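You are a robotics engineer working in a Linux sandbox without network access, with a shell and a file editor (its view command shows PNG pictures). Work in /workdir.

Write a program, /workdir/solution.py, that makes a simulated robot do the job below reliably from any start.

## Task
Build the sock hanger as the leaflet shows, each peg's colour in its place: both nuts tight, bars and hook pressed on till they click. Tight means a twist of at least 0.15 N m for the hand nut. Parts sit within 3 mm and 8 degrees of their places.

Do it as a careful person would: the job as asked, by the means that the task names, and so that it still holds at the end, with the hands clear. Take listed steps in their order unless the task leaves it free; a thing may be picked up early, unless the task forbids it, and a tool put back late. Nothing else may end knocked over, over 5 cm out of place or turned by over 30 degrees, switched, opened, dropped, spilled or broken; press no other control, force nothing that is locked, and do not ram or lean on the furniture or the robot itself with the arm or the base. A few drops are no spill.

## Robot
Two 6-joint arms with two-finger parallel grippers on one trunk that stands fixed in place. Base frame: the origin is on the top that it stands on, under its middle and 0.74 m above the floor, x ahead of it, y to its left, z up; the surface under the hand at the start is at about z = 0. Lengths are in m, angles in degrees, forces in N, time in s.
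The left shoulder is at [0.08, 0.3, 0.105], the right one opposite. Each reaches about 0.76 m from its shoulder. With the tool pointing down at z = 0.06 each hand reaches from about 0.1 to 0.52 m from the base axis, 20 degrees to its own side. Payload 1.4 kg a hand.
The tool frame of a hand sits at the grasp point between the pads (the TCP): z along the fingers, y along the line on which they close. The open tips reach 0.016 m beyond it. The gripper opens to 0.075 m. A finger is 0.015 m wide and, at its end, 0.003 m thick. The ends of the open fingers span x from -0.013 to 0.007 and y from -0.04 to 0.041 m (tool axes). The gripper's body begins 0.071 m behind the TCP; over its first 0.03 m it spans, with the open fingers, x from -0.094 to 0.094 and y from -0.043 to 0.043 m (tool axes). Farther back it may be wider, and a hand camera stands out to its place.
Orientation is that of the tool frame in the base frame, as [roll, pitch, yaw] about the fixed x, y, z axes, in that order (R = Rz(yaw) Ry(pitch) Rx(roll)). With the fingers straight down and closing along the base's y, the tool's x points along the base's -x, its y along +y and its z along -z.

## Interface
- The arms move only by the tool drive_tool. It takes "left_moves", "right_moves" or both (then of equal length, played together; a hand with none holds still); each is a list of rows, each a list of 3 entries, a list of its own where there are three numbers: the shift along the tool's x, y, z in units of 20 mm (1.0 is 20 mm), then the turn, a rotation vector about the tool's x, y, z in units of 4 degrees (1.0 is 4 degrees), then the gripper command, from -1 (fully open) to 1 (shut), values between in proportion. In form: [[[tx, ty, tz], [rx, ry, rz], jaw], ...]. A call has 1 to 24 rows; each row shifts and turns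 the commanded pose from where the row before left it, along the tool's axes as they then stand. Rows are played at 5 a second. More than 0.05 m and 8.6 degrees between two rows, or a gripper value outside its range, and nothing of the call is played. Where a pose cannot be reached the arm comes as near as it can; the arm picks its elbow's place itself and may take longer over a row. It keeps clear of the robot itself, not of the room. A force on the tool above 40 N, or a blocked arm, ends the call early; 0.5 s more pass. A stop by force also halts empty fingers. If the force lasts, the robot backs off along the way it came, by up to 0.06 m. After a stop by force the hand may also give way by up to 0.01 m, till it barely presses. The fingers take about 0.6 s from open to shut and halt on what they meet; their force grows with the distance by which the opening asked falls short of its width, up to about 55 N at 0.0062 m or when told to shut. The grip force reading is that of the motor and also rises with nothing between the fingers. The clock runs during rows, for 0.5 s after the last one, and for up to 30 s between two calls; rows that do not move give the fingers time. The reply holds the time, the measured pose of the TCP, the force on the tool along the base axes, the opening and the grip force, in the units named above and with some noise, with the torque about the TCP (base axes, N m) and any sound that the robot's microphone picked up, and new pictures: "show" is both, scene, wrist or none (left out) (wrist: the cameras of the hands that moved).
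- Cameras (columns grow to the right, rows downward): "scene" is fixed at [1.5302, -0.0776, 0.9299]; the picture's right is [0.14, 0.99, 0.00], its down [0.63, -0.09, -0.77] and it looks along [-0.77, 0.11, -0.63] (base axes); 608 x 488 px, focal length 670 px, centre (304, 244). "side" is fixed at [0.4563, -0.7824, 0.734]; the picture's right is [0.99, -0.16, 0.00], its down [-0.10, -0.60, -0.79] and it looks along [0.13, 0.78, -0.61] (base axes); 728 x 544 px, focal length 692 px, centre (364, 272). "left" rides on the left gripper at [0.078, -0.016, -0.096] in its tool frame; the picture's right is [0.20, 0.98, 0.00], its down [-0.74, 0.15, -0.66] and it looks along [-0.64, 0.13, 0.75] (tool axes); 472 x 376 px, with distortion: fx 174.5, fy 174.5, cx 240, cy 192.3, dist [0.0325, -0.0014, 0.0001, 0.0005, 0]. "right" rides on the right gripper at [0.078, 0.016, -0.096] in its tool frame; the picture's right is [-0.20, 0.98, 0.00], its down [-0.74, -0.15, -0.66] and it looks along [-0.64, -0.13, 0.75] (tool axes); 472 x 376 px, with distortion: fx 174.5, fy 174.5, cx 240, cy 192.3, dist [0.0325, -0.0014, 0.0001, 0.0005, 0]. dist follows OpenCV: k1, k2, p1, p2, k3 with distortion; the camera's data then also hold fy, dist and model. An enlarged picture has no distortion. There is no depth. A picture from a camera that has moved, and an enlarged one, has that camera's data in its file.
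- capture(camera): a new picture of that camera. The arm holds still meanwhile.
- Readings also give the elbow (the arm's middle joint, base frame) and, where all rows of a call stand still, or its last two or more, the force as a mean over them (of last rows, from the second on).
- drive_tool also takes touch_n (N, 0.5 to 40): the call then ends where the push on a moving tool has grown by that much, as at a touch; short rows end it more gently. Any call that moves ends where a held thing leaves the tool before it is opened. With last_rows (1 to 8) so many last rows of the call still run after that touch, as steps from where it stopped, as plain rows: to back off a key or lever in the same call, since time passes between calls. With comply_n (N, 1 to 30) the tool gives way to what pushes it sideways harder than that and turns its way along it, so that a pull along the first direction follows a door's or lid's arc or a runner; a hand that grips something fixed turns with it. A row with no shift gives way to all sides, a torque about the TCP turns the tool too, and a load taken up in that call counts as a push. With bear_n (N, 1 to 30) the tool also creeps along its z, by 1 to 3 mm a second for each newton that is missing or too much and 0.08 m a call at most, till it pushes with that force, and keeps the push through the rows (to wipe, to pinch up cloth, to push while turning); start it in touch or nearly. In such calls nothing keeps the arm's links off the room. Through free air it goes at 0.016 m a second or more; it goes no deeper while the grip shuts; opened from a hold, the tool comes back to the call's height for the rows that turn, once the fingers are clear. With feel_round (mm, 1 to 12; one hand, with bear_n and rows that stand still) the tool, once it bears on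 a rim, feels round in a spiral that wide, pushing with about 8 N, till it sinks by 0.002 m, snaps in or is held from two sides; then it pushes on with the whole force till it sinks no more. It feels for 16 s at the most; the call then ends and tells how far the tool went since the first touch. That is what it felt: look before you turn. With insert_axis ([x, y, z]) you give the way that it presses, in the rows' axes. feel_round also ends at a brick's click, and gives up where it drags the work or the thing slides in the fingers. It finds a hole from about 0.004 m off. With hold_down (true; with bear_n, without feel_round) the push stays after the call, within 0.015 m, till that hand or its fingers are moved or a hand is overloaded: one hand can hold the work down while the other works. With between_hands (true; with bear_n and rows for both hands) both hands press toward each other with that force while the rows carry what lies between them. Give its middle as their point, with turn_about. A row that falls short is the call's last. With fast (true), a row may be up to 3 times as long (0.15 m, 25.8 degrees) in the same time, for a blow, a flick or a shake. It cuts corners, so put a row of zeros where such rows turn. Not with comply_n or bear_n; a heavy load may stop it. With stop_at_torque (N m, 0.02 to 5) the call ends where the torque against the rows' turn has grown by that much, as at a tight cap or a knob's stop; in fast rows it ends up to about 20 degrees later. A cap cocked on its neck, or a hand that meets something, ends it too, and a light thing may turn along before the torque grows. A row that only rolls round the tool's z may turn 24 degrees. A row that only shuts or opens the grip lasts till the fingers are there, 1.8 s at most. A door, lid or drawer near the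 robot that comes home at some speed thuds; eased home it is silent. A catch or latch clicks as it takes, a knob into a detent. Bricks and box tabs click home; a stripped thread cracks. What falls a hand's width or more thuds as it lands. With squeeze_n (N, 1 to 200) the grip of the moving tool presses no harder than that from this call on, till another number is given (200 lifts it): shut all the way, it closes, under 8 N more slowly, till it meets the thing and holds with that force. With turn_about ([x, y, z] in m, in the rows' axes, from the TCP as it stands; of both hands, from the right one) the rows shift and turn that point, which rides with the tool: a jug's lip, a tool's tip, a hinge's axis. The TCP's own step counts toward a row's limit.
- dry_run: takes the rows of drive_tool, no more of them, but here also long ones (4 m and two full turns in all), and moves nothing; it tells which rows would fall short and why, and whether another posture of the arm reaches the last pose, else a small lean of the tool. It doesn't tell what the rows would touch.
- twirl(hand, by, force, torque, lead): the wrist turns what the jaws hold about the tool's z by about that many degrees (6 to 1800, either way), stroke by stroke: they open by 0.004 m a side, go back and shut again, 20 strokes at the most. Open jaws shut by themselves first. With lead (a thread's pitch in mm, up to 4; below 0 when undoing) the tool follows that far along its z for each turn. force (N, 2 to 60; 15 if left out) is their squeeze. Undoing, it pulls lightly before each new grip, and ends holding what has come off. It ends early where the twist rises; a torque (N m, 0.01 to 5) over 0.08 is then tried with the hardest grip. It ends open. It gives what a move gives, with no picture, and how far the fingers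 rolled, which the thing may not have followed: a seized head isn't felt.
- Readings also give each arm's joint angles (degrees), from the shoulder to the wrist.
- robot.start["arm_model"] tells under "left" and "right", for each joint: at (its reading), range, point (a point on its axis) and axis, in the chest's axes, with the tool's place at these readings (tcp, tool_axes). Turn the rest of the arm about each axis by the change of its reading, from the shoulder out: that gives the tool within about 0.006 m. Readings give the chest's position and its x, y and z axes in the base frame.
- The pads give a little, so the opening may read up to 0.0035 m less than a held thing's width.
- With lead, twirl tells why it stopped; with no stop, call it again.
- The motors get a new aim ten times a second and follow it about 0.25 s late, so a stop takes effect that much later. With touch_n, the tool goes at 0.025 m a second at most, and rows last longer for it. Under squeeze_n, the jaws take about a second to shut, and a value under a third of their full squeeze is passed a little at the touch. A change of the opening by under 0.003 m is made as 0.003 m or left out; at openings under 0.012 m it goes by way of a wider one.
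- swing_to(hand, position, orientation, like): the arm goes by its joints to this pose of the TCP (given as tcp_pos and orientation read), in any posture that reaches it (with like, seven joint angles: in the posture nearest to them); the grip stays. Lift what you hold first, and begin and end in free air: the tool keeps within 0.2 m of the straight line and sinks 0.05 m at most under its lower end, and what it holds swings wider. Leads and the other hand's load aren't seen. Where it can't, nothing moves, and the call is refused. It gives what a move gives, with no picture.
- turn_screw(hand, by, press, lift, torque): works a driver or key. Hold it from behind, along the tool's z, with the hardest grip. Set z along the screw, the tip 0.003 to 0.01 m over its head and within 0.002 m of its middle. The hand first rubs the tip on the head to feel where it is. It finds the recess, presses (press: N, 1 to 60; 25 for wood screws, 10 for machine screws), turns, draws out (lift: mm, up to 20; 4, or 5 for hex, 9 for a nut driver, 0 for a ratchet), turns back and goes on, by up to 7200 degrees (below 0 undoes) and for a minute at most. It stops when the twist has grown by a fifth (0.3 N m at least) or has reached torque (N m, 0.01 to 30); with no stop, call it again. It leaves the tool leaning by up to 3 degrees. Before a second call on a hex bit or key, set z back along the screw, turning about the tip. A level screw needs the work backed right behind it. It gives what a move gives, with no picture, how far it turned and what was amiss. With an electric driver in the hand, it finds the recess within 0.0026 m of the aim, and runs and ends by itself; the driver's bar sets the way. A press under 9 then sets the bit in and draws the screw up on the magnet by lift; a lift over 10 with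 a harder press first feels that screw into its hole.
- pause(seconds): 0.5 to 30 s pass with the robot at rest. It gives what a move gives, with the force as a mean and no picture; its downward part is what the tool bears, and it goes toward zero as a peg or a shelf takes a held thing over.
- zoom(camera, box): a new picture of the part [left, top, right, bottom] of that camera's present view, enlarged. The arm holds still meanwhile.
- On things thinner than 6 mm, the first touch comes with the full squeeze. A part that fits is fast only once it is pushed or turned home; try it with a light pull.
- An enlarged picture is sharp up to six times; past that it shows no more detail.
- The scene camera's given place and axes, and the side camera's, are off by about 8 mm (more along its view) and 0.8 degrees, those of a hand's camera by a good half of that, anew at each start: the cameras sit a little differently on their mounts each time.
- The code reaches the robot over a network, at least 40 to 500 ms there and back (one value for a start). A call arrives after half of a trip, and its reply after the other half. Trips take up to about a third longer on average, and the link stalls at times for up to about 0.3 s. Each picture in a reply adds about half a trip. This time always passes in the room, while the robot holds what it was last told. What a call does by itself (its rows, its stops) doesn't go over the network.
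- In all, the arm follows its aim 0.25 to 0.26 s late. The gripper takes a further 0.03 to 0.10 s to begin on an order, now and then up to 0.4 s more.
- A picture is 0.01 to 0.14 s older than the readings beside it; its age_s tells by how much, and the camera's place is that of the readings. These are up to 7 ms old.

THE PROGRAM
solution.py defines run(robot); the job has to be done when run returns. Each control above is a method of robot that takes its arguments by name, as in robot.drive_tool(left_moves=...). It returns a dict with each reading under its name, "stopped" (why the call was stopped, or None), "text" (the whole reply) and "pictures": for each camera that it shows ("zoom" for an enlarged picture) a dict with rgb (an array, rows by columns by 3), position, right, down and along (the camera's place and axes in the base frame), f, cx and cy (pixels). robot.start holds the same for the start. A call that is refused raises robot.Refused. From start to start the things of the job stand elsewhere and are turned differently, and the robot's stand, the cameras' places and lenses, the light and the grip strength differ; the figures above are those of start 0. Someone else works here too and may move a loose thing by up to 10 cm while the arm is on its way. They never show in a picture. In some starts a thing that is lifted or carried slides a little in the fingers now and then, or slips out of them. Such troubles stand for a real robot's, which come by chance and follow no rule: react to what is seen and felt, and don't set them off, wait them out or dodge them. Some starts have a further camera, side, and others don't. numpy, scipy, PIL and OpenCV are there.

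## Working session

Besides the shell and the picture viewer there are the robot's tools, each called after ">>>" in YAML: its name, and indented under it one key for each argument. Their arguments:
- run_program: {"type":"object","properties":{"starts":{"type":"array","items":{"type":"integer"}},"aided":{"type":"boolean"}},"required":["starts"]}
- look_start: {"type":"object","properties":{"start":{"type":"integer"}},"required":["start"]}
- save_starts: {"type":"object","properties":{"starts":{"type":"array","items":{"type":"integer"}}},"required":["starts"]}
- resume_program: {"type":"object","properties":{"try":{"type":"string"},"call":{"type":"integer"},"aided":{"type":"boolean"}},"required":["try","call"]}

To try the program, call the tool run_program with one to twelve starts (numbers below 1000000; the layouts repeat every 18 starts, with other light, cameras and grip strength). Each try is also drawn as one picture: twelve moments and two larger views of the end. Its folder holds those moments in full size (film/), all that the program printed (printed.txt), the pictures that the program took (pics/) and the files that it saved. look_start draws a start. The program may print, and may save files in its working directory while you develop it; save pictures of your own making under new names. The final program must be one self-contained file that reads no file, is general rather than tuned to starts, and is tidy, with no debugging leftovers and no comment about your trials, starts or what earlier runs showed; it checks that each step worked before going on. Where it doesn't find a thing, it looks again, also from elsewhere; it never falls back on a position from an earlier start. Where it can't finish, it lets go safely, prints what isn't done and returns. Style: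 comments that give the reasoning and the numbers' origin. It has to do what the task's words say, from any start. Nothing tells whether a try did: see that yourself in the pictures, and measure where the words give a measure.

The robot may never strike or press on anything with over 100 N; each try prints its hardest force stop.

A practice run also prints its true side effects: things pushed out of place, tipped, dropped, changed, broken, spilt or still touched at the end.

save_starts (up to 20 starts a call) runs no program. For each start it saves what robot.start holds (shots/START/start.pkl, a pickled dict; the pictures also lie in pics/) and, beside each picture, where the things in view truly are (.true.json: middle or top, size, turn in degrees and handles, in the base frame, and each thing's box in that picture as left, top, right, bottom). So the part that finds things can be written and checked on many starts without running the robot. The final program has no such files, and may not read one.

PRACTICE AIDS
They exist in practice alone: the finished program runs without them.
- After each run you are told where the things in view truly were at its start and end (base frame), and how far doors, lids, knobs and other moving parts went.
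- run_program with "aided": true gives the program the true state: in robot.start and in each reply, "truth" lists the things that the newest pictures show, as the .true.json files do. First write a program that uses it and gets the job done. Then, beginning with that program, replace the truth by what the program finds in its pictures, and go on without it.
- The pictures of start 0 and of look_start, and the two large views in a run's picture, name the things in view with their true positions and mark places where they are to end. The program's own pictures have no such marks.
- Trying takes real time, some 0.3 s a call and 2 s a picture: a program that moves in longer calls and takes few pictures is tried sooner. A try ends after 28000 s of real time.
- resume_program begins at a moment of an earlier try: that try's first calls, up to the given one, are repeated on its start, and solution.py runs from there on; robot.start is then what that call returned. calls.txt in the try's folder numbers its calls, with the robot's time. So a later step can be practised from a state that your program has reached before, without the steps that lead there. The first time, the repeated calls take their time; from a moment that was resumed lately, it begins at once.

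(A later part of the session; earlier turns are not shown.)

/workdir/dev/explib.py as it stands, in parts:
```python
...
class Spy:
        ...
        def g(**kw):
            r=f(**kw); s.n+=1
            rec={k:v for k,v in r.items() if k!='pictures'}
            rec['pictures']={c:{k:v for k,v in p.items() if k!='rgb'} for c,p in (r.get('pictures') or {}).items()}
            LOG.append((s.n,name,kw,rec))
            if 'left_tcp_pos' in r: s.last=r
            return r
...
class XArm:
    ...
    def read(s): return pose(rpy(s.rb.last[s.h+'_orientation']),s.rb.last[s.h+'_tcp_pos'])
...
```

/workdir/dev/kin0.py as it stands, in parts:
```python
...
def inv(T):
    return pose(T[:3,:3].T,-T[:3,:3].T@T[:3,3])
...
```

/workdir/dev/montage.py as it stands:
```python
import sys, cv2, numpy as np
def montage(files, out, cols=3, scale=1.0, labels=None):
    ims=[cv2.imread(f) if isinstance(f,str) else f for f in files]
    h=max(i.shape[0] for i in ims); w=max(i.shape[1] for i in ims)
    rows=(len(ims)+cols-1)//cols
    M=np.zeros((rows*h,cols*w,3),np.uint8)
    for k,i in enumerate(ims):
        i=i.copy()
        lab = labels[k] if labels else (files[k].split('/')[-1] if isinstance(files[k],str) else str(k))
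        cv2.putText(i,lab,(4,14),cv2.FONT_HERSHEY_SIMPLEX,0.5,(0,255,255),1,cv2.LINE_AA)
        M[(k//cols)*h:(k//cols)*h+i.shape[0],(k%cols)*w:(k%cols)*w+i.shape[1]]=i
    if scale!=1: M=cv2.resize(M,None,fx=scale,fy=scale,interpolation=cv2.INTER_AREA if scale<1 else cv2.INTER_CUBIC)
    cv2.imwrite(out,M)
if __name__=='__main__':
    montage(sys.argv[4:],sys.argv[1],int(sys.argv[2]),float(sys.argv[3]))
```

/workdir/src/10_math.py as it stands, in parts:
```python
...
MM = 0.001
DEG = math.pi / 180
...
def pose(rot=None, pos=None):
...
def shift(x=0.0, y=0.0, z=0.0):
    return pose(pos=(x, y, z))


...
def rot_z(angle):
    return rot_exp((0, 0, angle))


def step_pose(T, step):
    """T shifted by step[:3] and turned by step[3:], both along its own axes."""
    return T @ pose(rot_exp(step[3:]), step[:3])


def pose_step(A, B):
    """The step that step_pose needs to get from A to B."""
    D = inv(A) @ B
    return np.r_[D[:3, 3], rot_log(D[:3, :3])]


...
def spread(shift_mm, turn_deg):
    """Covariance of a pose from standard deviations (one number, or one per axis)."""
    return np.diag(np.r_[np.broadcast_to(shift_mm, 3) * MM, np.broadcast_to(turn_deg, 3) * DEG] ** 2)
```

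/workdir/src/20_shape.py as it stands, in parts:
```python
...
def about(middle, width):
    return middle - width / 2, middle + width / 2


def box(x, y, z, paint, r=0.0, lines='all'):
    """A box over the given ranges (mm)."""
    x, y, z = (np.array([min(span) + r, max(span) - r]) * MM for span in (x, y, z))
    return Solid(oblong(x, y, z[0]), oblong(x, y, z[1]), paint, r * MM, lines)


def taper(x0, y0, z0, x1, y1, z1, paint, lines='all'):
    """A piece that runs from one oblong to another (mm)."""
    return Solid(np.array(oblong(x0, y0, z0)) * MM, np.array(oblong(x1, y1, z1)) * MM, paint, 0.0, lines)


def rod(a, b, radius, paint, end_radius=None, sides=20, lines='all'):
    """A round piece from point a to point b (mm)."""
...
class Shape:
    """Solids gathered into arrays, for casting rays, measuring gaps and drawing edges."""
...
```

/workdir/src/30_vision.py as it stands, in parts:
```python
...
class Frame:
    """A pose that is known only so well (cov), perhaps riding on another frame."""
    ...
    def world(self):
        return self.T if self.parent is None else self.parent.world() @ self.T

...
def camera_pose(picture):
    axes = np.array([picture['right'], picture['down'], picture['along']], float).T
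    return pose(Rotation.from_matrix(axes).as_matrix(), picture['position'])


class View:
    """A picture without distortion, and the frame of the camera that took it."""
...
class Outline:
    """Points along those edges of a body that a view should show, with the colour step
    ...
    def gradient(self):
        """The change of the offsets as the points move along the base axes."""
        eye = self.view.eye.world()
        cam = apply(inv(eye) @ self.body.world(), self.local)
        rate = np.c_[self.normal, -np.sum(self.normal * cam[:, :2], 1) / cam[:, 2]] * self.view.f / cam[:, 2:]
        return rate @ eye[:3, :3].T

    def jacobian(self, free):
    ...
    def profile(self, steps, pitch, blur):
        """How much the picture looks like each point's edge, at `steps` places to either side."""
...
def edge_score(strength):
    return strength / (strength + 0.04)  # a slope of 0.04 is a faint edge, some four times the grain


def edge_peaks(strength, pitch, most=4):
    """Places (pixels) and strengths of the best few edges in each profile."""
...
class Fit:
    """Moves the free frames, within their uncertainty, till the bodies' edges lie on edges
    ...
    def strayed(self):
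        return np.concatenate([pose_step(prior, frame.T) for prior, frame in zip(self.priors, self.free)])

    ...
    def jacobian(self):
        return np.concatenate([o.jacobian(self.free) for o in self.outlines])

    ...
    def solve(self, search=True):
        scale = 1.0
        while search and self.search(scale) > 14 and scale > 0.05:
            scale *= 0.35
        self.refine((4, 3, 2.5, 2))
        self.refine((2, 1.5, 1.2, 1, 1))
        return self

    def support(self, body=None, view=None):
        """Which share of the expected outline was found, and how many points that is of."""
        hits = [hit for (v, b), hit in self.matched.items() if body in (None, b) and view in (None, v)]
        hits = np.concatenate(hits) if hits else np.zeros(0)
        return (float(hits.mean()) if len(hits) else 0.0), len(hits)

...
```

>>> run_program:
  starts: [2,5,14]

```text
start 2: the program ran to its end; ended at 6 s after 17 calls; force stops 0; side effects: none; picture: runs/006_start2/film.png
truly, at the start (base frame, m): hanging peg middle [0.387, 0.187, 0.055], turned 135.0 degrees; hanging peg middle [0.29, 0.089, 0.055], turned 135.0 degrees; hanging peg middle [0.324, 0.185, 0.055], turned 135.0 degrees; hanging peg middle [0.42, 0.219, 0.055], turned 135.0 degrees; hanging peg middle [0.322, 0.122, 0.055], turned 135.0 degrees; hanging peg middle [0.356, 0.218, 0.055], turned 135.0 degrees; hanging peg middle [0.259, 0.12, 0.055], turned 135.0 degrees; hanging peg middle [0.355, 0.154, 0.055], turned 135.0 degrees; hanging peg middle [0.389, 0.25, 0.055], turned 135.0 degrees; hanging peg middle [0.291, 0.153, 0.055], turned 135.0 degrees; hanger post middle [0.318, 0.269, 0.038], turned -135.0 degrees; cross bar middle [0.761, -0.252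, 0.027], turned 135.0 degrees; cross bar middle [0.732, -0.223, 0.027], turned 135.0 degrees; cross bar middle [0.703, -0.194, 0.027], turned 135.0 degrees; cross bar middle [0.674, -0.165, 0.027], turned 135.0 degrees; hand nut middle [0.608, 0.042, 0.019], turned 135.0 degrees
truly, at the end (base frame, m): hanging peg middle [0.387, 0.187, 0.055], turned 135.0 degrees; hanging peg middle [0.29, 0.089, 0.055], turned 135.0 degrees; hanging peg middle [0.324, 0.185, 0.055], turned 135.0 degrees; hanging peg middle [0.42, 0.219, 0.055], turned 135.0 degrees; hanging peg middle [0.322, 0.122, 0.055], turned 135.0 degrees; hanging peg middle [0.356, 0.218, 0.055], turned 135.0 degrees; hanging peg middle [0.259, 0.12, 0.055], turned 135.0 degrees; hanging peg middle [0.355, 0.154, 0.055], turned 135.0 degrees; hanging peg middle [0.389, 0.25, 0.055], turned 135.0 degrees; hanging peg middle [0.291, 0.153, 0.055], turned 135.0 degrees; hanger post middle [0.318, 0.269, 0.038], turned -135.0 degrees; cross bar middle [0.761, -0.252, 0.027], turned 135.0 degrees; cross bar middle [0.732, -0.223, 0.027], turned 135.0 degrees; cross bar middle [0.703, -0.194, 0.027], turned 135.0 degrees; cross bar middle [0.674, -0.165, 0.027], turned 135.0 degrees; hand nut middle [0.608, 0.042, 0.019], turned 135.0 degrees
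1 left t 2.0 pos [0.3003 0.449  0.1993] err mm [ 0.3 -1.  -0.7] deg [-0.2  0.8 -0.1] F [1.8, -0.1, 0.7] w 0.075

start 5: the program ran to its end; ended at 4 s after 17 calls; force stops 0; side effects: none; picture: runs/006_start5/film.png
truly, at the start (base frame, m): hanging peg middle [0.387, 0.187, 0.055], turned 135.0 degrees; hanging peg middle [0.29, 0.089, 0.055], turned 135.0 degrees; hanging peg middle [0.324, 0.185, 0.055], turned 135.0 degrees; hanging peg middle [0.42, 0.219, 0.055], turned 135.0 degrees; hanging peg middle [0.322, 0.122, 0.055], turned 135.0 degrees; hanging peg middle [0.356, 0.218, 0.055], turned 135.0 degrees; hanging peg middle [0.259, 0.12, 0.055], turned 135.0 degrees; hanging peg middle [0.355, 0.154, 0.055], turned 135.0 degrees; hanging peg middle [0.389, 0.25, 0.055], turned 135.0 degrees; hanging peg middle [0.291, 0.153, 0.055], turned 135.0 degrees; hanger post middle [0.318, 0.269, 0.038], turned -135.0 degrees; cross bar middle [0.761, -0.252, 0.027], turned 135.0 degrees; cross bar middle [0.732, -0.223, 0.027], turned 135.0 degrees; cross bar middle [0.703, -0.194, 0.027], turned 135.0 degrees; cross bar middle [0.674, -0.165, 0.027], turned 135.0 degrees; hand nut middle [0.608, 0.042, 0.019], turned 135.0 degrees
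truly, at the end (base frame, m): hanging peg middle [0.387, 0.187, 0.055], turned 135.0 degrees; hanging peg middle [0.29, 0.089, 0.055], turned 135.0 degrees; hanging peg middle [0.324, 0.185, 0.055], turned 135.0 degrees; hanging peg middle [0.42, 0.219, 0.055], turned 135.0 degrees; hanging peg middle [0.322, 0.122, 0.055], turned 135.0 degrees; hanging peg middle [0.356, 0.218, 0.055], turned 135.0 degrees; hanging peg middle [0.259, 0.12, 0.055], turned 135.0 degrees; hanging peg middle [0.355, 0.154, 0.055], turned 135.0 degrees; hanging peg middle [0.389, 0.25, 0.055], turned 135.0 degrees; hanging peg middle [0.291, 0.153, 0.055], turned 135.0 degrees; hanger post middle [0.318, 0.269, 0.038], turned -135.0 degrees; cross bar middle [0.761, -0.252, 0.027], turned 135.0 degrees; cross bar middle [0.732, -0.223, 0.027], turned 135.0 degrees; cross bar middle [0.703, -0.194, 0.027], turned 135.0 degrees; cross bar middle [0.674, -0.165, 0.027], turned 135.0 degrees; hand nut middle [0.608, 0.042, 0.019], turned 135.0 degrees
1 left t 2.0 pos [0.3005 0.4503 0.1988] err mm [ 0.5  0.3 -1.2] deg [-0.1  1.   0.1] F [0.5, -1.4, 0.2] w 0.0751

start 14: the program ran to its end; ended at 5 s after 17 calls; force stops 0; side effects: none; picture: runs/006_start14/film.png
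truly, at the start (base frame, m): hanging peg middle [0.388, 0.186, 0.055], turned 135.0 degrees; hanging peg middle [0.29, 0.089, 0.055], turned 135.0 degrees; hanging peg middle [0.324, 0.185, 0.055], turned 135.0 degrees; hanging peg middle [0.42, 0.219, 0.055], turned 135.0 degrees; hanging peg middle [0.323, 0.121, 0.055], turned 135.0 degrees; hanging peg middle [0.357, 0.217, 0.055], turned 135.0 degrees; hanging peg middle [0.259, 0.12, 0.055], turned 135.0 degrees; hanging peg middle [0.355, 0.154, 0.055], turned 135.0 degrees; hanging peg middle [0.389, 0.25, 0.055], turned 135.0 degrees; hanging peg middle [0.292, 0.152, 0.055], turned 135.0 degrees; hanger post middle [0.318, 0.269, 0.038], turned -135.0 degrees; cross bar middle [0.761, -0.252, 0.027], turned 135.0 degrees; cross bar middle [0.732, -0.223, 0.027], turned 135.0 degrees; cross bar middle [0.703, -0.194, 0.027], turned 135.0 degrees; cross bar middle [0.674, -0.165, 0.027], turned 135.0 degrees; hand nut middle [0.608, 0.042, 0.019], turned 135.0 degrees
truly, at the end (base frame, m): hanging peg middle [0.388, 0.186, 0.055], turned 135.0 degrees; hanging peg middle [0.29, 0.089, 0.055], turned 135.0 degrees; hanging peg middle [0.324, 0.185, 0.055], turned 135.0 degrees; hanging peg middle [0.42, 0.219, 0.055], turned 135.0 degrees; hanging peg middle [0.323, 0.121, 0.055], turned 135.0 degrees; hanging peg middle [0.357, 0.217, 0.055], turned 135.0 degrees; hanging peg middle [0.259, 0.12, 0.055], turned 135.0 degrees; hanging peg middle [0.355, 0.154, 0.055], turned 135.0 degrees; hanging peg middle [0.389, 0.25, 0.055], turned 135.0 degrees; hanging peg middle [0.292, 0.152, 0.055], turned 135.0 degrees; hanger post middle [0.318, 0.269, 0.038], turned -135.0 degrees; cross bar middle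 [0.761, -0.252, 0.027], turned 135.0 degrees; cross bar middle [0.732, -0.223, 0.027], turned 135.0 degrees; cross bar middle [0.703, -0.194, 0.027], turned 135.0 degrees; cross bar middle [0.674, -0.165, 0.027], turned 135.0 degrees; hand nut middle [0.608, 0.042, 0.019], turned 135.0 degrees
1 left t 2.0 pos [0.2994 0.45   0.1997] err mm [-0.6  0.  -0.3] deg [-0.2  0.9  0.1] F [0.1, 0.1, 0.5] w 0.075
```

```bash
cd /workdir; ls runs; ls runs/008*/pics | grep png | tr '\n' ' '
```

```text
001_start0
004_start2
005_start2
006_start14
006_start2
006_start5ls: cannot access 'runs/008*/pics': No such file or directory
```

```bash
cd /workdir; cat > dev/model.py << 'EOF'
import sys,json,glob,pickle,os
exec(open('src/10_math.py').read()+open('src/20_shape.py').read()+open('src/30_vision.py').read())
np.set_printoptions(precision=3,suppress=True,linewidth=190)
P0=dict(mat_u0=-375,mat_u1=385,mat_v0=-120,mat_v1=120,mat_h=8,mat_r=1.5,
 cr_u=106,cr_t=15,cr_w=42,cr_h=76,cr_top=86,cr_gap=19.5,wood_r=0.6,
 rk_u1=-228,rk_u2=-272,rk_w=22,rk_len=240,rk_top=77,rk_t=8,rk_leg=10,rk_legw=22,
 rl_v=45,rl_w=8,rl_u0=210,rl_u1=365,rl_top=20,
 sp_top=88,sp_h=12,sp_w=18,sp_r=1.2,se_u=168,se_l=19,se_w=24,se_wall=3,se_top=0,se_h=12,se_r=0.7,
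 t_u1=79.5,t_u2=133,t_w=8,t_h=6,t_h2=8.5,t_w2=6,st_u=37.5,st_r=3,st_h=22.5,st_h2=24,st_r2=2,
 b_z=20,b_w=12,b_lo=0,b_hi=12,b_r=1,hub_w=16,hub_l=16,hub_lo=0,hub_hi=14,hub_r=0.7,be_v=82.5,be_w=19,be_l=24,be_wall=3,be_lo=0,be_hi=14,be_r=0.7,
 p_l=24,p_w=13,p_h=14,p_r=2,p_t=9,p_w0=16,p_z0=15,p_w1=11,p_z1=34,p_w2=13,p_z2=42,p_w3=8,p_z3=59,
 n_r0=6.5,n_h0=6,n_r=10.8,n_h1=21,n_r2=10,n_h2=22,n_hole=3,
 po_l=100,po_w=22,po_t=7,po_r=0.6,po_cr=8,po_ch=47,po_sr=5,po_sh=57.5,po_sr2=4,po_h=59,po_hole=3.3,
 h_r=9,h_h=18,h_r2=5,h_h2=22,h_t=4,h_z0=28,h_R=16,h_zc=59,h_a0=215,h_a1=-25,h_xc=0)
def eye(x,y,z,wall,paint,r):
    return [box(x,(y[0],y[0]+wall),z,paint,r),box(x,(y[1]-wall,y[1]),z,paint,r),box((x[0],x[0]+wall),y,z,paint,r),box((x[1]-wall,x[1]),y,z,paint,r)]
def shapes(P):
    p=type('p',(),P); S={}
    k=[box((p.mat_u0,p.mat_u1),(p.mat_v0,p.mat_v1),(-3,p.mat_h),'mat',p.mat_r),box((p.mat_u0-40,p.mat_u1+40),(p.mat_v0-20,p.mat_v1+40),(-5,0),'table',lines='none')]
    for s in (-1,1):
        k+=[box(about(s*p.cr_u,p.cr_t),about(0,p.cr_w),(p.mat_h,p.cr_h),'wood',p.wood_r)]
        k+=[box(about(s*p.cr_u,p.cr_t),(t*p.cr_gap/2,t*p.cr_w/2),(p.cr_h-3,p.cr_top),'wood',p.wood_r) for t in (-1,1)]
        k+=[box((p.rl_u0,p.rl_u1),about(s*p.rl_v,p.rl_w),(p.mat_h,p.rl_top),'wood',p.wood_r)]
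    for u in (p.rk_u1,p.rk_u2):
        k+=[box(about(u,p.rk_w),about(0,p.rk_len),(p.rk_top-p.rk_t,p.rk_top),'wood',p.wood_r)]
        k+=[box(about(u,p.rk_legw),(s*p.rk_len/2,s*(p.rk_len/2-p.rk_leg)),(p.mat_h,p.rk_top-2),'wood',p.wood_r) for s in (-1,1)]
    S['kit']=k
    k=[box(about(0,2*p.se_u-p.se_l+2),about(0,p.sp_w),(-p.sp_h,0),'white',p.sp_r)]
    for s in (-1,1):
        k+=eye(about(s*p.se_u,p.se_l),about(0,p.se_w),(-p.se_h,p.se_top),p.se_wall,'white',p.se_r)
        for u in (p.t_u1,p.t_u2):
            k+=[box(about(s*u,p.t_w),about(0,p.t_w),(-1,p.t_h),'white',lines='outline'),taper(about(s*u,p.t_w),about(0,p.t_w),p.t_h,about(s*u,p.t_w2),about(0,p.t_w2),p.t_h2,'white')]
        k+=[rod((s*p.st_u,0,0),(s*p.st_u,0,p.st_h),p.st_r,'brass'),rod((s*p.st_u,0,p.st_h),(s*p.st_u,0,p.st_h2),p.st_r,'brass',p.st_r2)]
    S['spine']=k
    k=[box(about(0,p.b_w),about(0,2*p.be_v-p.be_l+2),(p.b_lo,p.b_hi),'teal',p.b_r),box(about(0,p.hub_w),about(0,p.hub_l),(p.hub_lo,p.hub_hi),'teal',p.hub_r)]
    for s in (-1,1): k+=eye(about(0,p.be_w),about(s*p.be_v,p.be_l),(p.be_lo,p.be_hi),p.be_wall,'teal',p.be_r)
    S['bar']=k
    for c in ('blue','yellow','red'):
        k=[box(about(0,p.p_w),about(0,p.p_l),(0,p.p_h),c,p.p_r)]
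        W=[(p.p_w0,0),(p.p_w0,p.p_z0),(p.p_w1,p.p_z1),(p.p_w2,p.p_z2),(p.p_w3,p.p_z3)]
        k+=[taper(about(0,p.p_t),about(0,a[0]),-a[1],about(0,p.p_t),about(0,b[0]),-b[1],c) for a,b in zip(W,W[1:])]
        S[c]=k
    S['nut']=[rod((0,0,0),(0,0,p.n_h0),p.n_r0,'steel'),rod((0,0,p.n_h0),(0,0,p.n_h1),p.n_r,'orange',sides=24),rod((0,0,p.n_h1),(0,0,p.n_h2),p.n_r,'orange',p.n_r2,sides=24),rod((0,0,p.n_h2-.1),(0,0,p.n_h2+.02),p.n_hole,'hole',lines='outline')]
    S['post']=[box(about(0,p.po_l),about(0,p.po_w),(0,p.po_t),'grey',p.po_r),rod((0,0,p.po_t),(0,0,p.po_ch),p.po_cr,'grey'),rod((0,0,p.po_ch),(0,0,p.po_sh),p.po_sr,'grey'),rod((0,0,p.po_sh),(0,0,p.po_h),p.po_sr,'grey',p.po_sr2)]+[rod((s*p.st_u,0,p.po_t-.1),(s*p.st_u,0,p.po_t+.02),p.po_hole,'hole',lines='outline') for s in (-1,1)]
    pts=[(0,0,p.h_h2),(0,0,p.h_z0)]+[(p.h_xc+p.h_R*math.cos(a),0,p.h_zc+p.h_R*math.sin(a)) for a in np.radians(np.linspace(p.h_a0,p.h_a1,11))]
    S['hook']=[rod((0,0,0),(0,0,p.h_h),p.h_r,'white'),rod((0,0,p.h_h),(0,0,p.h_h2),p.h_r,'white',p.h_r2)]+[rod(a,b,p.h_t,'white',sides=12,lines='outline') for a,b in zip(pts,pts[1:])]
    return {k:Shape(v) for k,v in S.items()}
KIT=pose(rot_z(-45*DEG),(0.5165,-0.0075,0))
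ROW=[['blue','yellow','yellow','blue','blue'],['yellow','red','blue','yellow','red']]
def places(P):
    p=type('p',(),P); L=[('kit',0,0,0,0),('spine',0,0,p.sp_top,0)]
    L+=[('bar',222.7+41*i,0,p.b_z,0) for i in range(4)]
    L+=[(ROW[r][i],u,46*(i-2),p.rk_top,0) for r,u in enumerate((p.rk_u1,p.rk_u2)) for i in range(5)]
    L+=[('nut',30,100,p.mat_h,0),('nut',-30,100,p.mat_h,0),('post',-335.9,55.2,p.mat_h,90),('hook',-336,-80,p.mat_h,0)]
    return [(n,KIT@pose(rot_z(a*DEG),np.array([u,v,z])*MM)) for n,u,v,z,a in L]
def loadpic(f):
    j=json.load(open(f[:-4]+'.json')); j['rgb']=cv2.imread(f)[:,:,::-1].copy()
    if 'dist' in j:
        K=np.array([[j['f'],0,j['cx']-.5],[0,j['fy'],j['cy']-.5],[0,0,1]]); j['rgb']=cv2.undistort(j['rgb'],K,np.array(j['dist']))
    return j
def overlay(view,bodies,scene,scale=1,spacing=3,fit=None):
    im=cv2.resize(view.rgb[:,:,::-1].copy(),None,fx=scale,fy=scale,interpolation=cv2.INTER_CUBIC)
    for b in bodies:
        o=Outline(view,b,scene,spacing/scale)
        for (u,v),pl in zip(o.start,o.plain):
            im[min(int((v+.5)*scale),im.shape[0]-1),min(int((u+.5)*scale),im.shape[1]-1)]=(0,255,0) if pl else (255,0,255)
            if scale<=1: im[min(int((v+.5)*scale)+1,im.shape[0]-1),min(int((u+.5)*scale),im.shape[1]-1)]=(0,255,0) if pl else (255,0,255)
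    return im
EOF
cat > dev/ba0.py << 'EOF'
import sys; sys.path.insert(0,'dev')
from model import *
from montage import montage
import time
S=shapes(P0); bodies=[Frame(T,shape=S[n],name=n) for n,T in places(P0)]
ims=[]
for run,cam,ks in (('006_start2','scene',(0,3,6)),('006_start5','side',(8,11,14)),('006_start14','side',(8,9,14))):
    p=loadpic(f'runs/{run}/pics/000_{cam}.png'); eye_=Frame(camera_pose(p),spread((8,8,14),0.8))
    t=time.time(); f=Fit([View(p,eye_)],bodies,bodies,[eye_]).solve(); print(run,f.support(),f.strayed()*[1e3,1e3,1e3,57,57,57],time.time()-t)
    Z=sorted(glob.glob(f'runs/{run}/pics/*zoom.png'))
    ims+=[overlay(View(loadpic(Z[k]),eye_),bodies,bodies) for k in ks]
montage(ims,'view/a.png',3,0.9)
EOF
python3 dev/ba0.py
```

```text
006_start2 (0.7140039447731755, 507) [-28.711  -6.036  17.853  -0.24    1.449  -0.866] 0.22717642784118652
006_start5 (0.5737704918032787, 793) [27.473 -7.934  4.758 -0.483 -1.751  0.55 ] 0.23653292655944824
006_start14 (0.6675977653631285, 716) [ -0.982 -11.915  -5.552  -0.252   0.157   0.559] 0.26365065574645996
```

View /workdir/view/a.png

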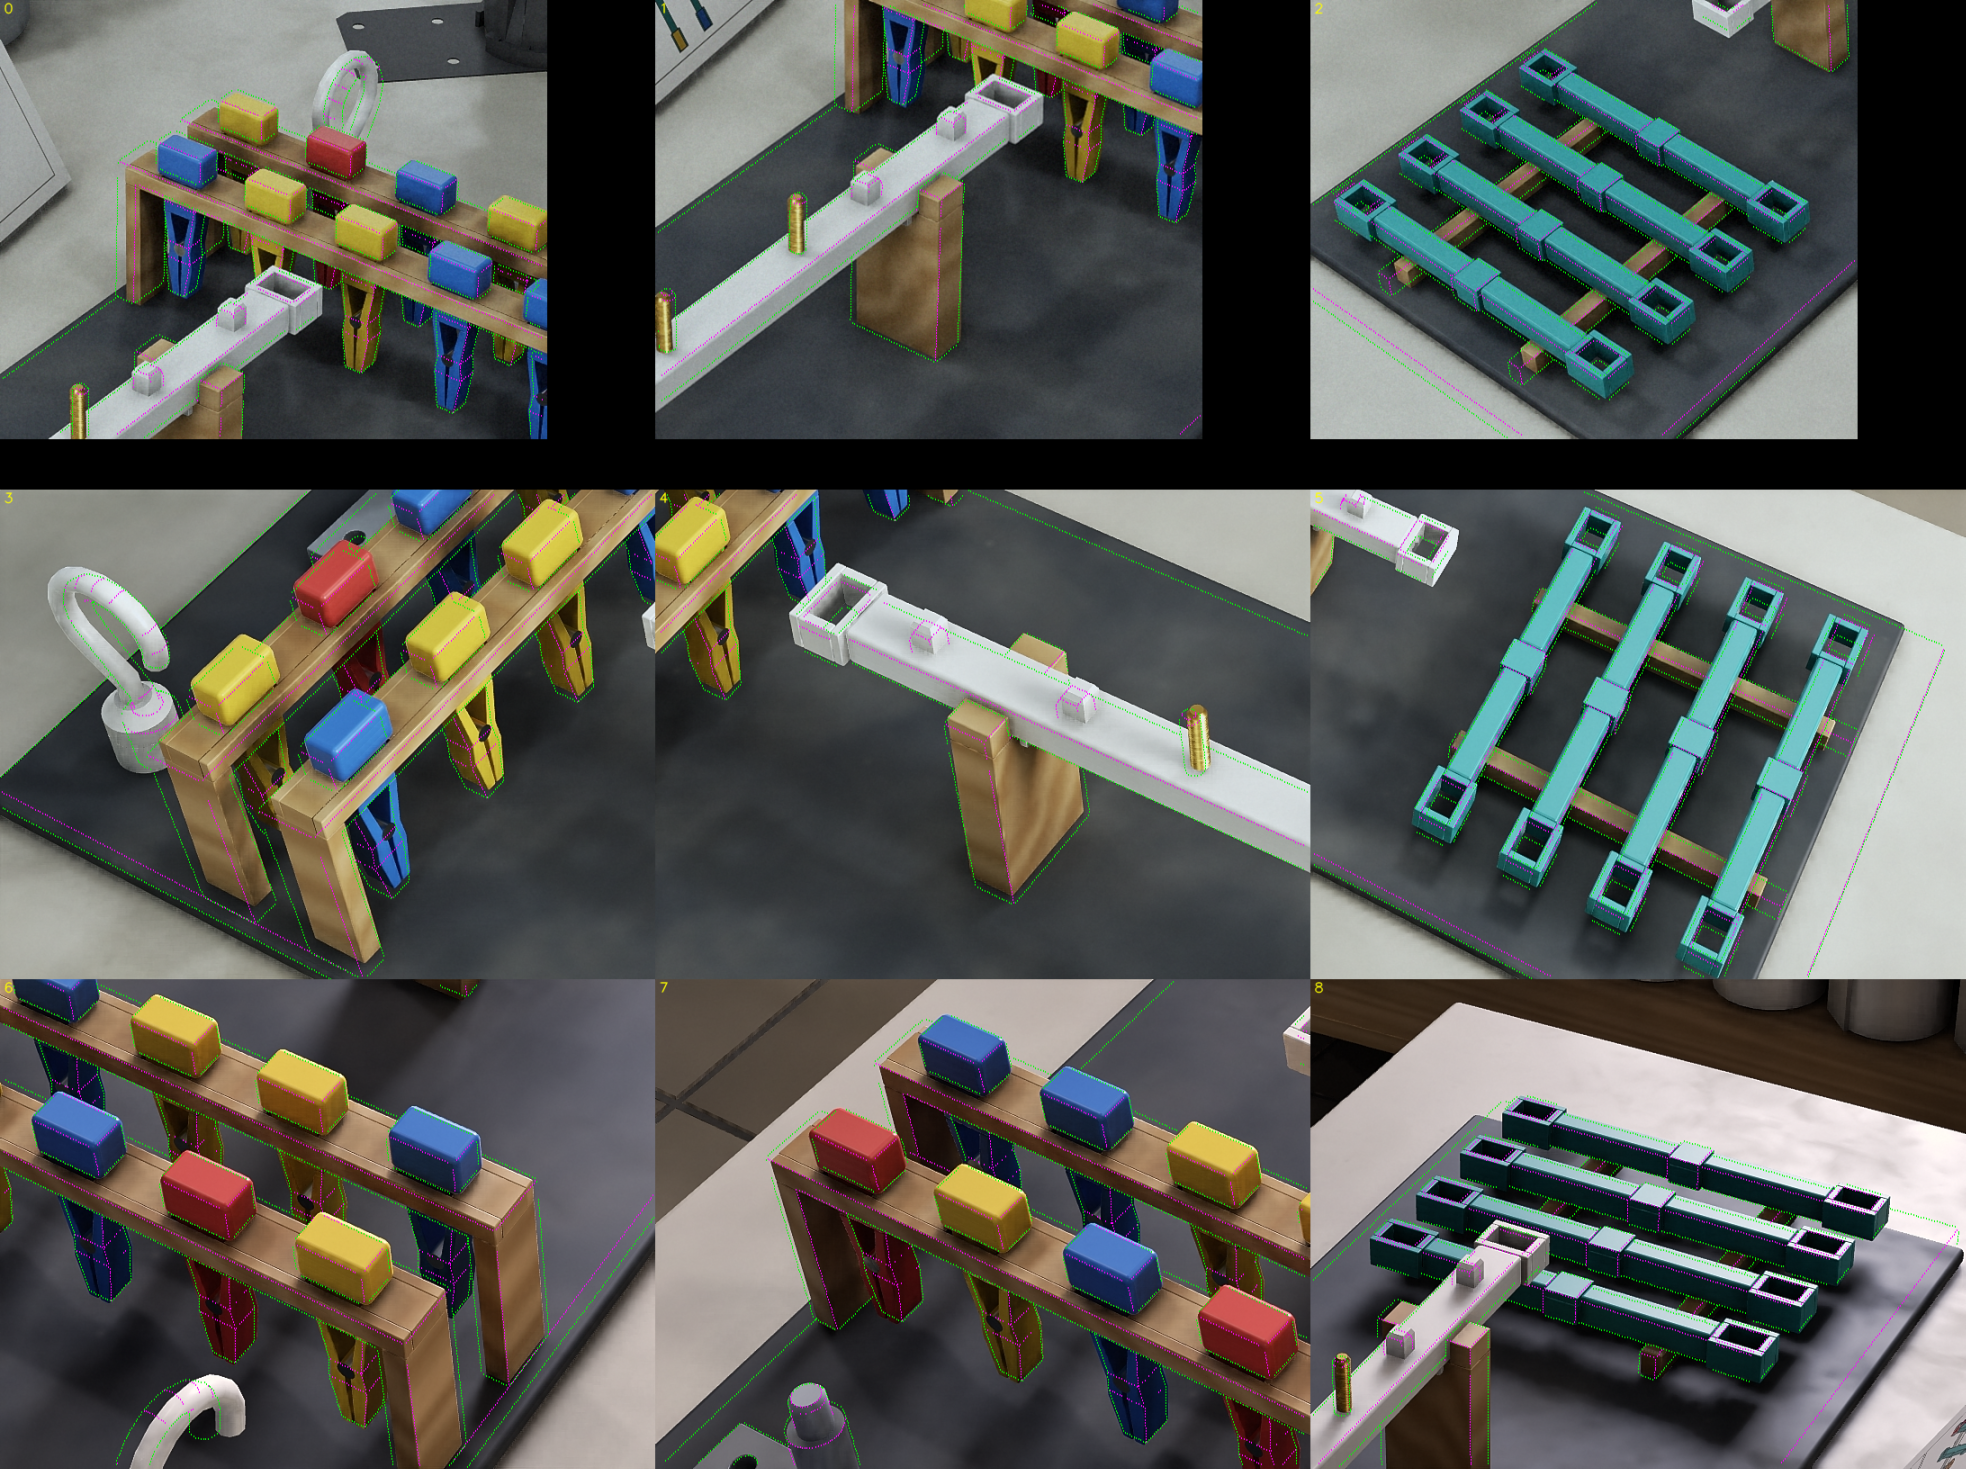

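```bash
cd /workdir; cat > dev/ba.py << 'EOF'
import sys; sys.path.insert(0,'dev')
from model import *
from montage import montage
import time
P=dict(P0); P.update(mat_u1=365,mat_u0=-365,mat_v0=-130,mat_v1=131,rk_len=234,rl_u1=357,rl_u0=212)
keys=list(P)
def setup():
    S=shapes(P); runs={}
    for run in ('001_start0','006_start2','006_start5','006_start14','005_start2'):
        bodies=[]
        for n,T in places(P):
            base=Frame(T); cov={'kit':None,'spine':spread((.5,.5,.02),(.05,.05,.2)),'bar':spread((.3,.3,.02),(.05,.05,.3)),'nut':spread((.5,.5,.02),(.02,.02,1)),'post':spread((.4,.4,.02),(.02,.02,.4)),'hook':spread((6,6,.02),(.02,.02,4))}.get(n,spread((.6,.6,.1),(.5,.5,1.5)))
            b=Frame(np.eye(4),cov,base,S[n],n); b.T0=np.eye(4); bodies.append(b)
            if n=='hook': b.T=shift(-.002,-.008); b.T0=b.T.copy()
        eyes={}; views=[]
        for f in sorted(glob.glob(f'runs/{run}/pics/*.png')):
            k=os.path.basename(f)
            if run.startswith('005'):
                if not 2<=int(k[:3])<=35: continue
            elif 'left' in k or 'right' in k: continue
            p=loadpic(f); T=camera_pose(p)
            for key,e in eyes.items():
                if np.linalg.norm(np.array(key)-T[:3,3])<0.01: break
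            else:
                e=eyes[tuple(T[:3,3])]=Frame(np.eye(4),spread(6,2.0) if run.startswith('005') else spread((8,8,14),0.8)); e.T0=np.eye(4); e.first=T; e.views=[]; e.parent=Frame(T)
            v=View(p,Frame(inv(e.first)@T,parent=e)); v.name=f; v.bodies=bodies; views.append(v); e.views.append(v)
        for e in eyes.values():
            f=Fit(e.views[:1],bodies,bodies,[e]).solve(); print(e.views[0].name,np.round(f.support(),2),f.strayed()*[1e3,1e3,1e3,57,57,57])
            if run.startswith('005'):
                c=e.cov; e.cov=spread(1.5,0.5); f=Fit(e.views,bodies,bodies,[e]).solve(); e.cov=c
        runs[run]=(bodies,list(eyes.values()),views)
    return runs
def update(runs):
    S=shapes(P); L=places(P)
    for bodies,_,_ in runs.values():
        for b,(n,T) in zip(bodies,L): b.shape=S[n]; b.parent.T=T
def iterate(runs,width_mm,wmin):
    free=[b for r in runs.values() for b in r[0] if b.cov is not None]+[e for r in runs.values() for e in r[1]]
    idx={id(f):i for i,f in enumerate(free)}; n=6*len(free); N=n+len(keys); H=np.zeros((N,N)); g=np.zeros(N)
    S=shapes(P); L=places(P); D={k:[] for k in S}; DP=[]
    for k in keys:
        Q=dict(P); Q[k]+=0.01; S2=shapes(Q); DP.append([(b[1][:3,3]-a[1][:3,3])/0.01 for a,b in zip(L,places(Q))])
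        for s in S: D[s].append(np.c_[S2[s].a-S[s].a,S2[s].b-S[s].b,S2[s].r-S[s].r]/0.01)
    D={k:np.array(v) for k,v in D.items()}; DP=np.array(DP); res=[]
    for bodies,eyes,views in runs.values():
        for v in views:
            if v.f<800 and np.linalg.norm(v.eye.world()[:3,3]-[.4,.1,.1])>.6: continue
            for bi,b in enumerate(bodies):
                o=Outline(v,b,bodies,7)
                if not len(o.local): continue
                G=o.gradient(); w=np.clip(np.linalg.norm(G,axis=1)*width_mm*MM,wmin,10)[:,None]
                place,st=edge_peaks(o.profile(int(2.5*w.max())+2,1.0,1.0),1.0)
                lk=edge_score(st)*np.sqrt(st/np.maximum(st[:,:1],1e-9))*np.exp(-.5*(place/w)**2); pk=lk.argmax(1); rows=np.arange(len(pk))
                miss,wt=place[rows,pk],lk[rows,pk]*np.where(o.plain,1,.4)/1.5**2
                fr=[v.eye.parent]+([b] if b.cov is not None else [])
                d=D[b.name][:,o.edge]; dl=d[...,:3]*(1-o.t[:,None])+d[...,3:6]*o.t[:,None]+d[...,6:]*o.bulge
                Jp=np.einsum('kni,ni->nk',dl,G@b.world()[:3,:3])+G@DP[:,bi].T
                J=np.c_[o.jacobian(fr),Jp]; ii=np.concatenate([6*idx[id(f)]+np.arange(6) for f in fr]+[n+np.arange(len(keys))])
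                H[np.ix_(ii,ii)]+=J.T*wt@J; g[ii]+=J.T@(wt*miss); res.append(miss[wt>.1])
    for f in free:
        i=6*idx[id(f)]; I=np.linalg.inv(f.cov); H[i:i+6,i:i+6]+=I; g[i:i+6]-=I@pose_step(f.T0,f.T)
    for j,k in enumerate(keys):
        s={'mat_h':.05,'b_z':.01,'b_lo':.3,'be_lo':.3,'hub_lo':.2}.get(k,8 if k.startswith('h_a') else 2)
        H[n+j,n+j]+=1/s**2; g[n+j]-=(P[k]-PI[k])/s**2
    x=np.linalg.solve(H,g)
    for f in free: f.T=step_pose(f.T,x[6*idx[id(f)]:][:6])
    for j,k in enumerate(keys): P[k]=float(P[k]+x[n+j]); P[k]=max(P[k],0.05) if k.endswith('_r') else P[k]
    update(runs); res=np.concatenate(res); print('iter',width_mm,len(res),res.std().round(3),np.abs(x[n:]).max().round(2),flush=True)
    return np.sqrt(np.diag(np.linalg.inv(H)))[n:]
if __name__=='__main__':
    PI=dict(P); runs=setup()
    for w,m in [(2,2)]*4+[(1.2,1.5)]*4+[(.6,1.3)]*4+[(.3,1.1)]*4: sd=iterate(runs,w,m)
    print(' '.join(f'{k}={P[k]:.2f}({s:.2f})' for k,s in zip(keys,sd)))
    for run,(bodies,eyes,views) in runs.items():
        print(run,[(b.name,((inv(KIT)@b.world())[:3,3]*1e3).round(1).tolist()) for b in bodies if b.name in('hook','spine','post')])
        for v in views: v.blurred={}
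    pickle.dump((P,{r:[(v.name,v.eye.world()) for v in x[2]] for r,x in runs.items()},{r:[b.world() for b in x[0]] for r,x in runs.items()}),open('dev/ba.pkl','wb'))
    b,e,V=runs['005_start2']; V=[v for v in V if 'zoom' in v.name]
    montage([overlay(V[k],b,b) for k in (0,2,3,4,5,6,8,10,13,14,16,20)],'view/a.png',4)
EOF
time python3 dev/ba.py
```

```text
runs/001_start0/pics/000_scene.png [  0.8 524. ] [16.897  8.028  2.304  0.573 -0.233 -0.049]
runs/001_start0/pics/000_side.png [  0.67 745.  ] [-2.484 15.192  0.989  1.066  0.001 -0.304]
runs/006_start2/pics/000_scene.png [  0.77 482.  ] [ 9.7    2.686  5.718  0.165 -0.118  0.361]
runs/006_start2/pics/000_side.png [  0.64 726.  ] [  0.87   -4.852 -10.208  -0.448  -0.114  -0.217]
runs/006_start5/pics/000_scene.png [  0.64 646.  ] [30.829 -6.407 -8.731 -0.705 -1.813  0.133]
runs/006_start5/pics/000_side.png [  0.7 782. ] [-11.741  18.029  -2.894   0.975   0.187  -0.554]
runs/006_start14/pics/000_scene.png [  0.74 616.  ] [ 12.343   6.008 -11.301   0.561  -0.768  -0.   ]
runs/006_start14/pics/000_side.png [  0.74 716.  ] [ 5.083  0.212 -0.206  0.38  -0.24   1.048]
runs/005_start2/pics/002_left.png [  0.5 555. ] [ 4.368  3.535 -0.502  1.517 -0.582 -2.004]
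runs/005_start2/pics/005_left.png [  0.54 394.  ] [-0.602 -6.715  0.797 -1.6   -0.277 -2.919]
runs/005_start2/pics/009_left.png [  0.48 450.  ] [ 4.972 -5.258 -3.152 -0.436 -0.866 -2.621]
runs/005_start2/pics/012_left.png [  0.47 443.  ] [-0.565  0.435  3.21   1.237  2.018 -0.477]
runs/005_start2/pics/016_left.png [  0.63 578.  ] [ 3.373  3.059 -3.406  1.754  0.641 -1.026]
runs/005_start2/pics/019_left.png [  0.63 355.  ] [ 5.836  8.299 -5.792  3.294  0.964 -1.077]
runs/005_start2/pics/024_left.png [  0.51 297.  ] [ 4.753 -0.816 -8.219  0.492  0.065 -3.407]
runs/005_start2/pics/027_left.png [  0.48 384.  ] [7.485 1.684 6.437 2.659 1.39  1.795]
runs/005_start2/pics/032_left.png [  0.46 275.  ] [ 7.381 -0.471 -7.116  3.228  0.713 -0.421]
iter 2 48394 3.539 8.09
iter 2 54421 2.04 7.4
iter 2 54809 1.681 4.93
iter 2 56196 1.498 3.63
iter 1.2 53912 1.032 1.21
iter 1.2 53439 0.962 0.62
iter 1.2 53152 0.929 0.82
iter 1.2 53131 0.927 4.95
iter 0.6 51843 0.753 0.8
iter 0.6 51547 0.728 0.82
iter 0.6 51609 0.723 0.61
iter 0.6 51788 0.718 0.56
iter 0.3 48886 0.628 0.44
iter 0.3 48684 0.621 0.45
iter 0.3 48602 0.62 0.47
iter 0.3 48594 0.619 0.47
mat_u0=-370.58(0.11) mat_u1=369.22(0.10) mat_v0=-127.22(0.05) mat_v1=127.22(0.05) mat_h=7.69(0.04) mat_r=4.16(0.10) cr_u=107.56(0.03) cr_t=15.97(0.05) cr_w=39.86(0.04) cr_h=74.59(0.64) cr_top=82.60(0.06) cr_gap=21.19(0.08) wood_r=0.05(0.07) rk_u1=-228.09(0.06) rk_u2=-272.02(0.08) rk_w=19.77(0.05) rk_len=235.66(0.08) rk_top=74.76(0.05) rk_t=7.58(0.05) rk_leg=7.91(0.05) rk_legw=19.06(0.08) rl_v=44.92(0.03) rl_w=10.43(0.07) rl_u0=211.69(0.16) rl_u1=357.89(0.12) rl_top=18.58(0.08) sp_top=86.45(0.06) sp_h=13.06(0.08) sp_w=20.31(0.04) sp_r=0.80(0.09) se_u=170.08(0.06) se_l=19.17(0.09) se_w=25.17(0.08) se_wall=3.59(0.07) se_top=0.19(0.07) se_h=13.08(0.10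) se_r=0.05(0.17) t_u1=79.90(0.06) t_u2=135.05(0.08) t_w=8.08(0.07) t_h=8.56(0.20) t_h2=10.46(0.06) t_w2=6.30(0.07) st_u=37.99(0.03) st_r=2.67(0.01) st_h=22.93(0.17) st_h2=24.41(0.07) st_r2=2.01(0.05) b_z=20.00(0.01) b_w=12.64(0.09) b_lo=-0.52(0.09) b_hi=12.64(0.09) b_r=0.73(0.19) hub_w=16.46(0.17) hub_l=15.94(0.23) hub_lo=-0.55(0.13) hub_hi=12.70(0.14) hub_r=0.05(0.36) be_v=81.82(0.04) be_w=19.88(0.11) be_l=25.74(0.13) be_wall=4.17(0.11) be_lo=-0.33(0.10) be_hi=12.80(0.09) be_r=0.08(0.22) p_l=23.63(0.05) p_w=13.78(0.07) p_h=15.16(0.06) p_r=1.98(0.10) p_t=10.34(0.05) p_w0=17.31(0.05) p_z0=16.59(0.08) p_w1=11.39(0.07) p_z1=34.52(0.16) p_w2=13.15(0.06) p_z2=41.94(0.13) p_w3=7.70(0.06) p_z3=57.76(0.06) n_r0=3.21(0.20) n_h0=6.70(0.08) n_r=11.05(0.03) n_h1=20.47(0.08) n_r2=11.25(0.06) n_h2=18.69(0.46) n_hole=3.00(2.00) po_l=99.57(0.19) po_w=21.74(0.19) po_t=6.15(0.12) po_r=0.05(0.30) po_cr=7.53(0.05) po_ch=45.31(0.17) po_sr=5.00(0.07) po_sh=56.80(0.26) po_sr2=4.12(0.09) po_h=58.32(0.14) po_hole=3.39(0.07) h_r=11.15(0.03) h_h=19.77(0.13) h_r2=5.00(2.00) h_h2=22.00(2.00) h_t=3.97(0.02) h_z0=32.76(0.19) h_R=19.18(0.03) h_zc=57.85(0.08) h_a0=234.42(0.75) h_a1=-21.12(0.32) h_xc=0.03(0.06)
001_start0 [('spine', [-0.1, 0.0, 86.5]), ('post', [-335.4, 55.0, 7.7]), ('hook', [-335.2, -85.0, 7.7])]
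006_start2 [('spine', [0.0, -0.0, 86.4]), ('post', [-335.5, 55.0, 7.7]), ('hook', [-335.3, -84.9, 7.7])]
006_start5 [('spine', [-0.0, -0.0, 86.4]), ('post', [-335.3, 54.9, 7.7]), ('hook', [-335.2, -85.1, 7.7])]
006_start14 [('spine', [0.2, 0.0, 86.4]), ('post', [-335.2, 54.7, 7.7]), ('hook', [-335.0, -85.1, 7.7])]
005_start2 [('spine', [-0.2, 0.1, 86.5]), ('post', [-334.6, 55.3, 7.7]), ('hook', [-335.5, -84.7, 7.7])]
real	1m42.154s
user	2m45.236s
sys	0m0.751s
```

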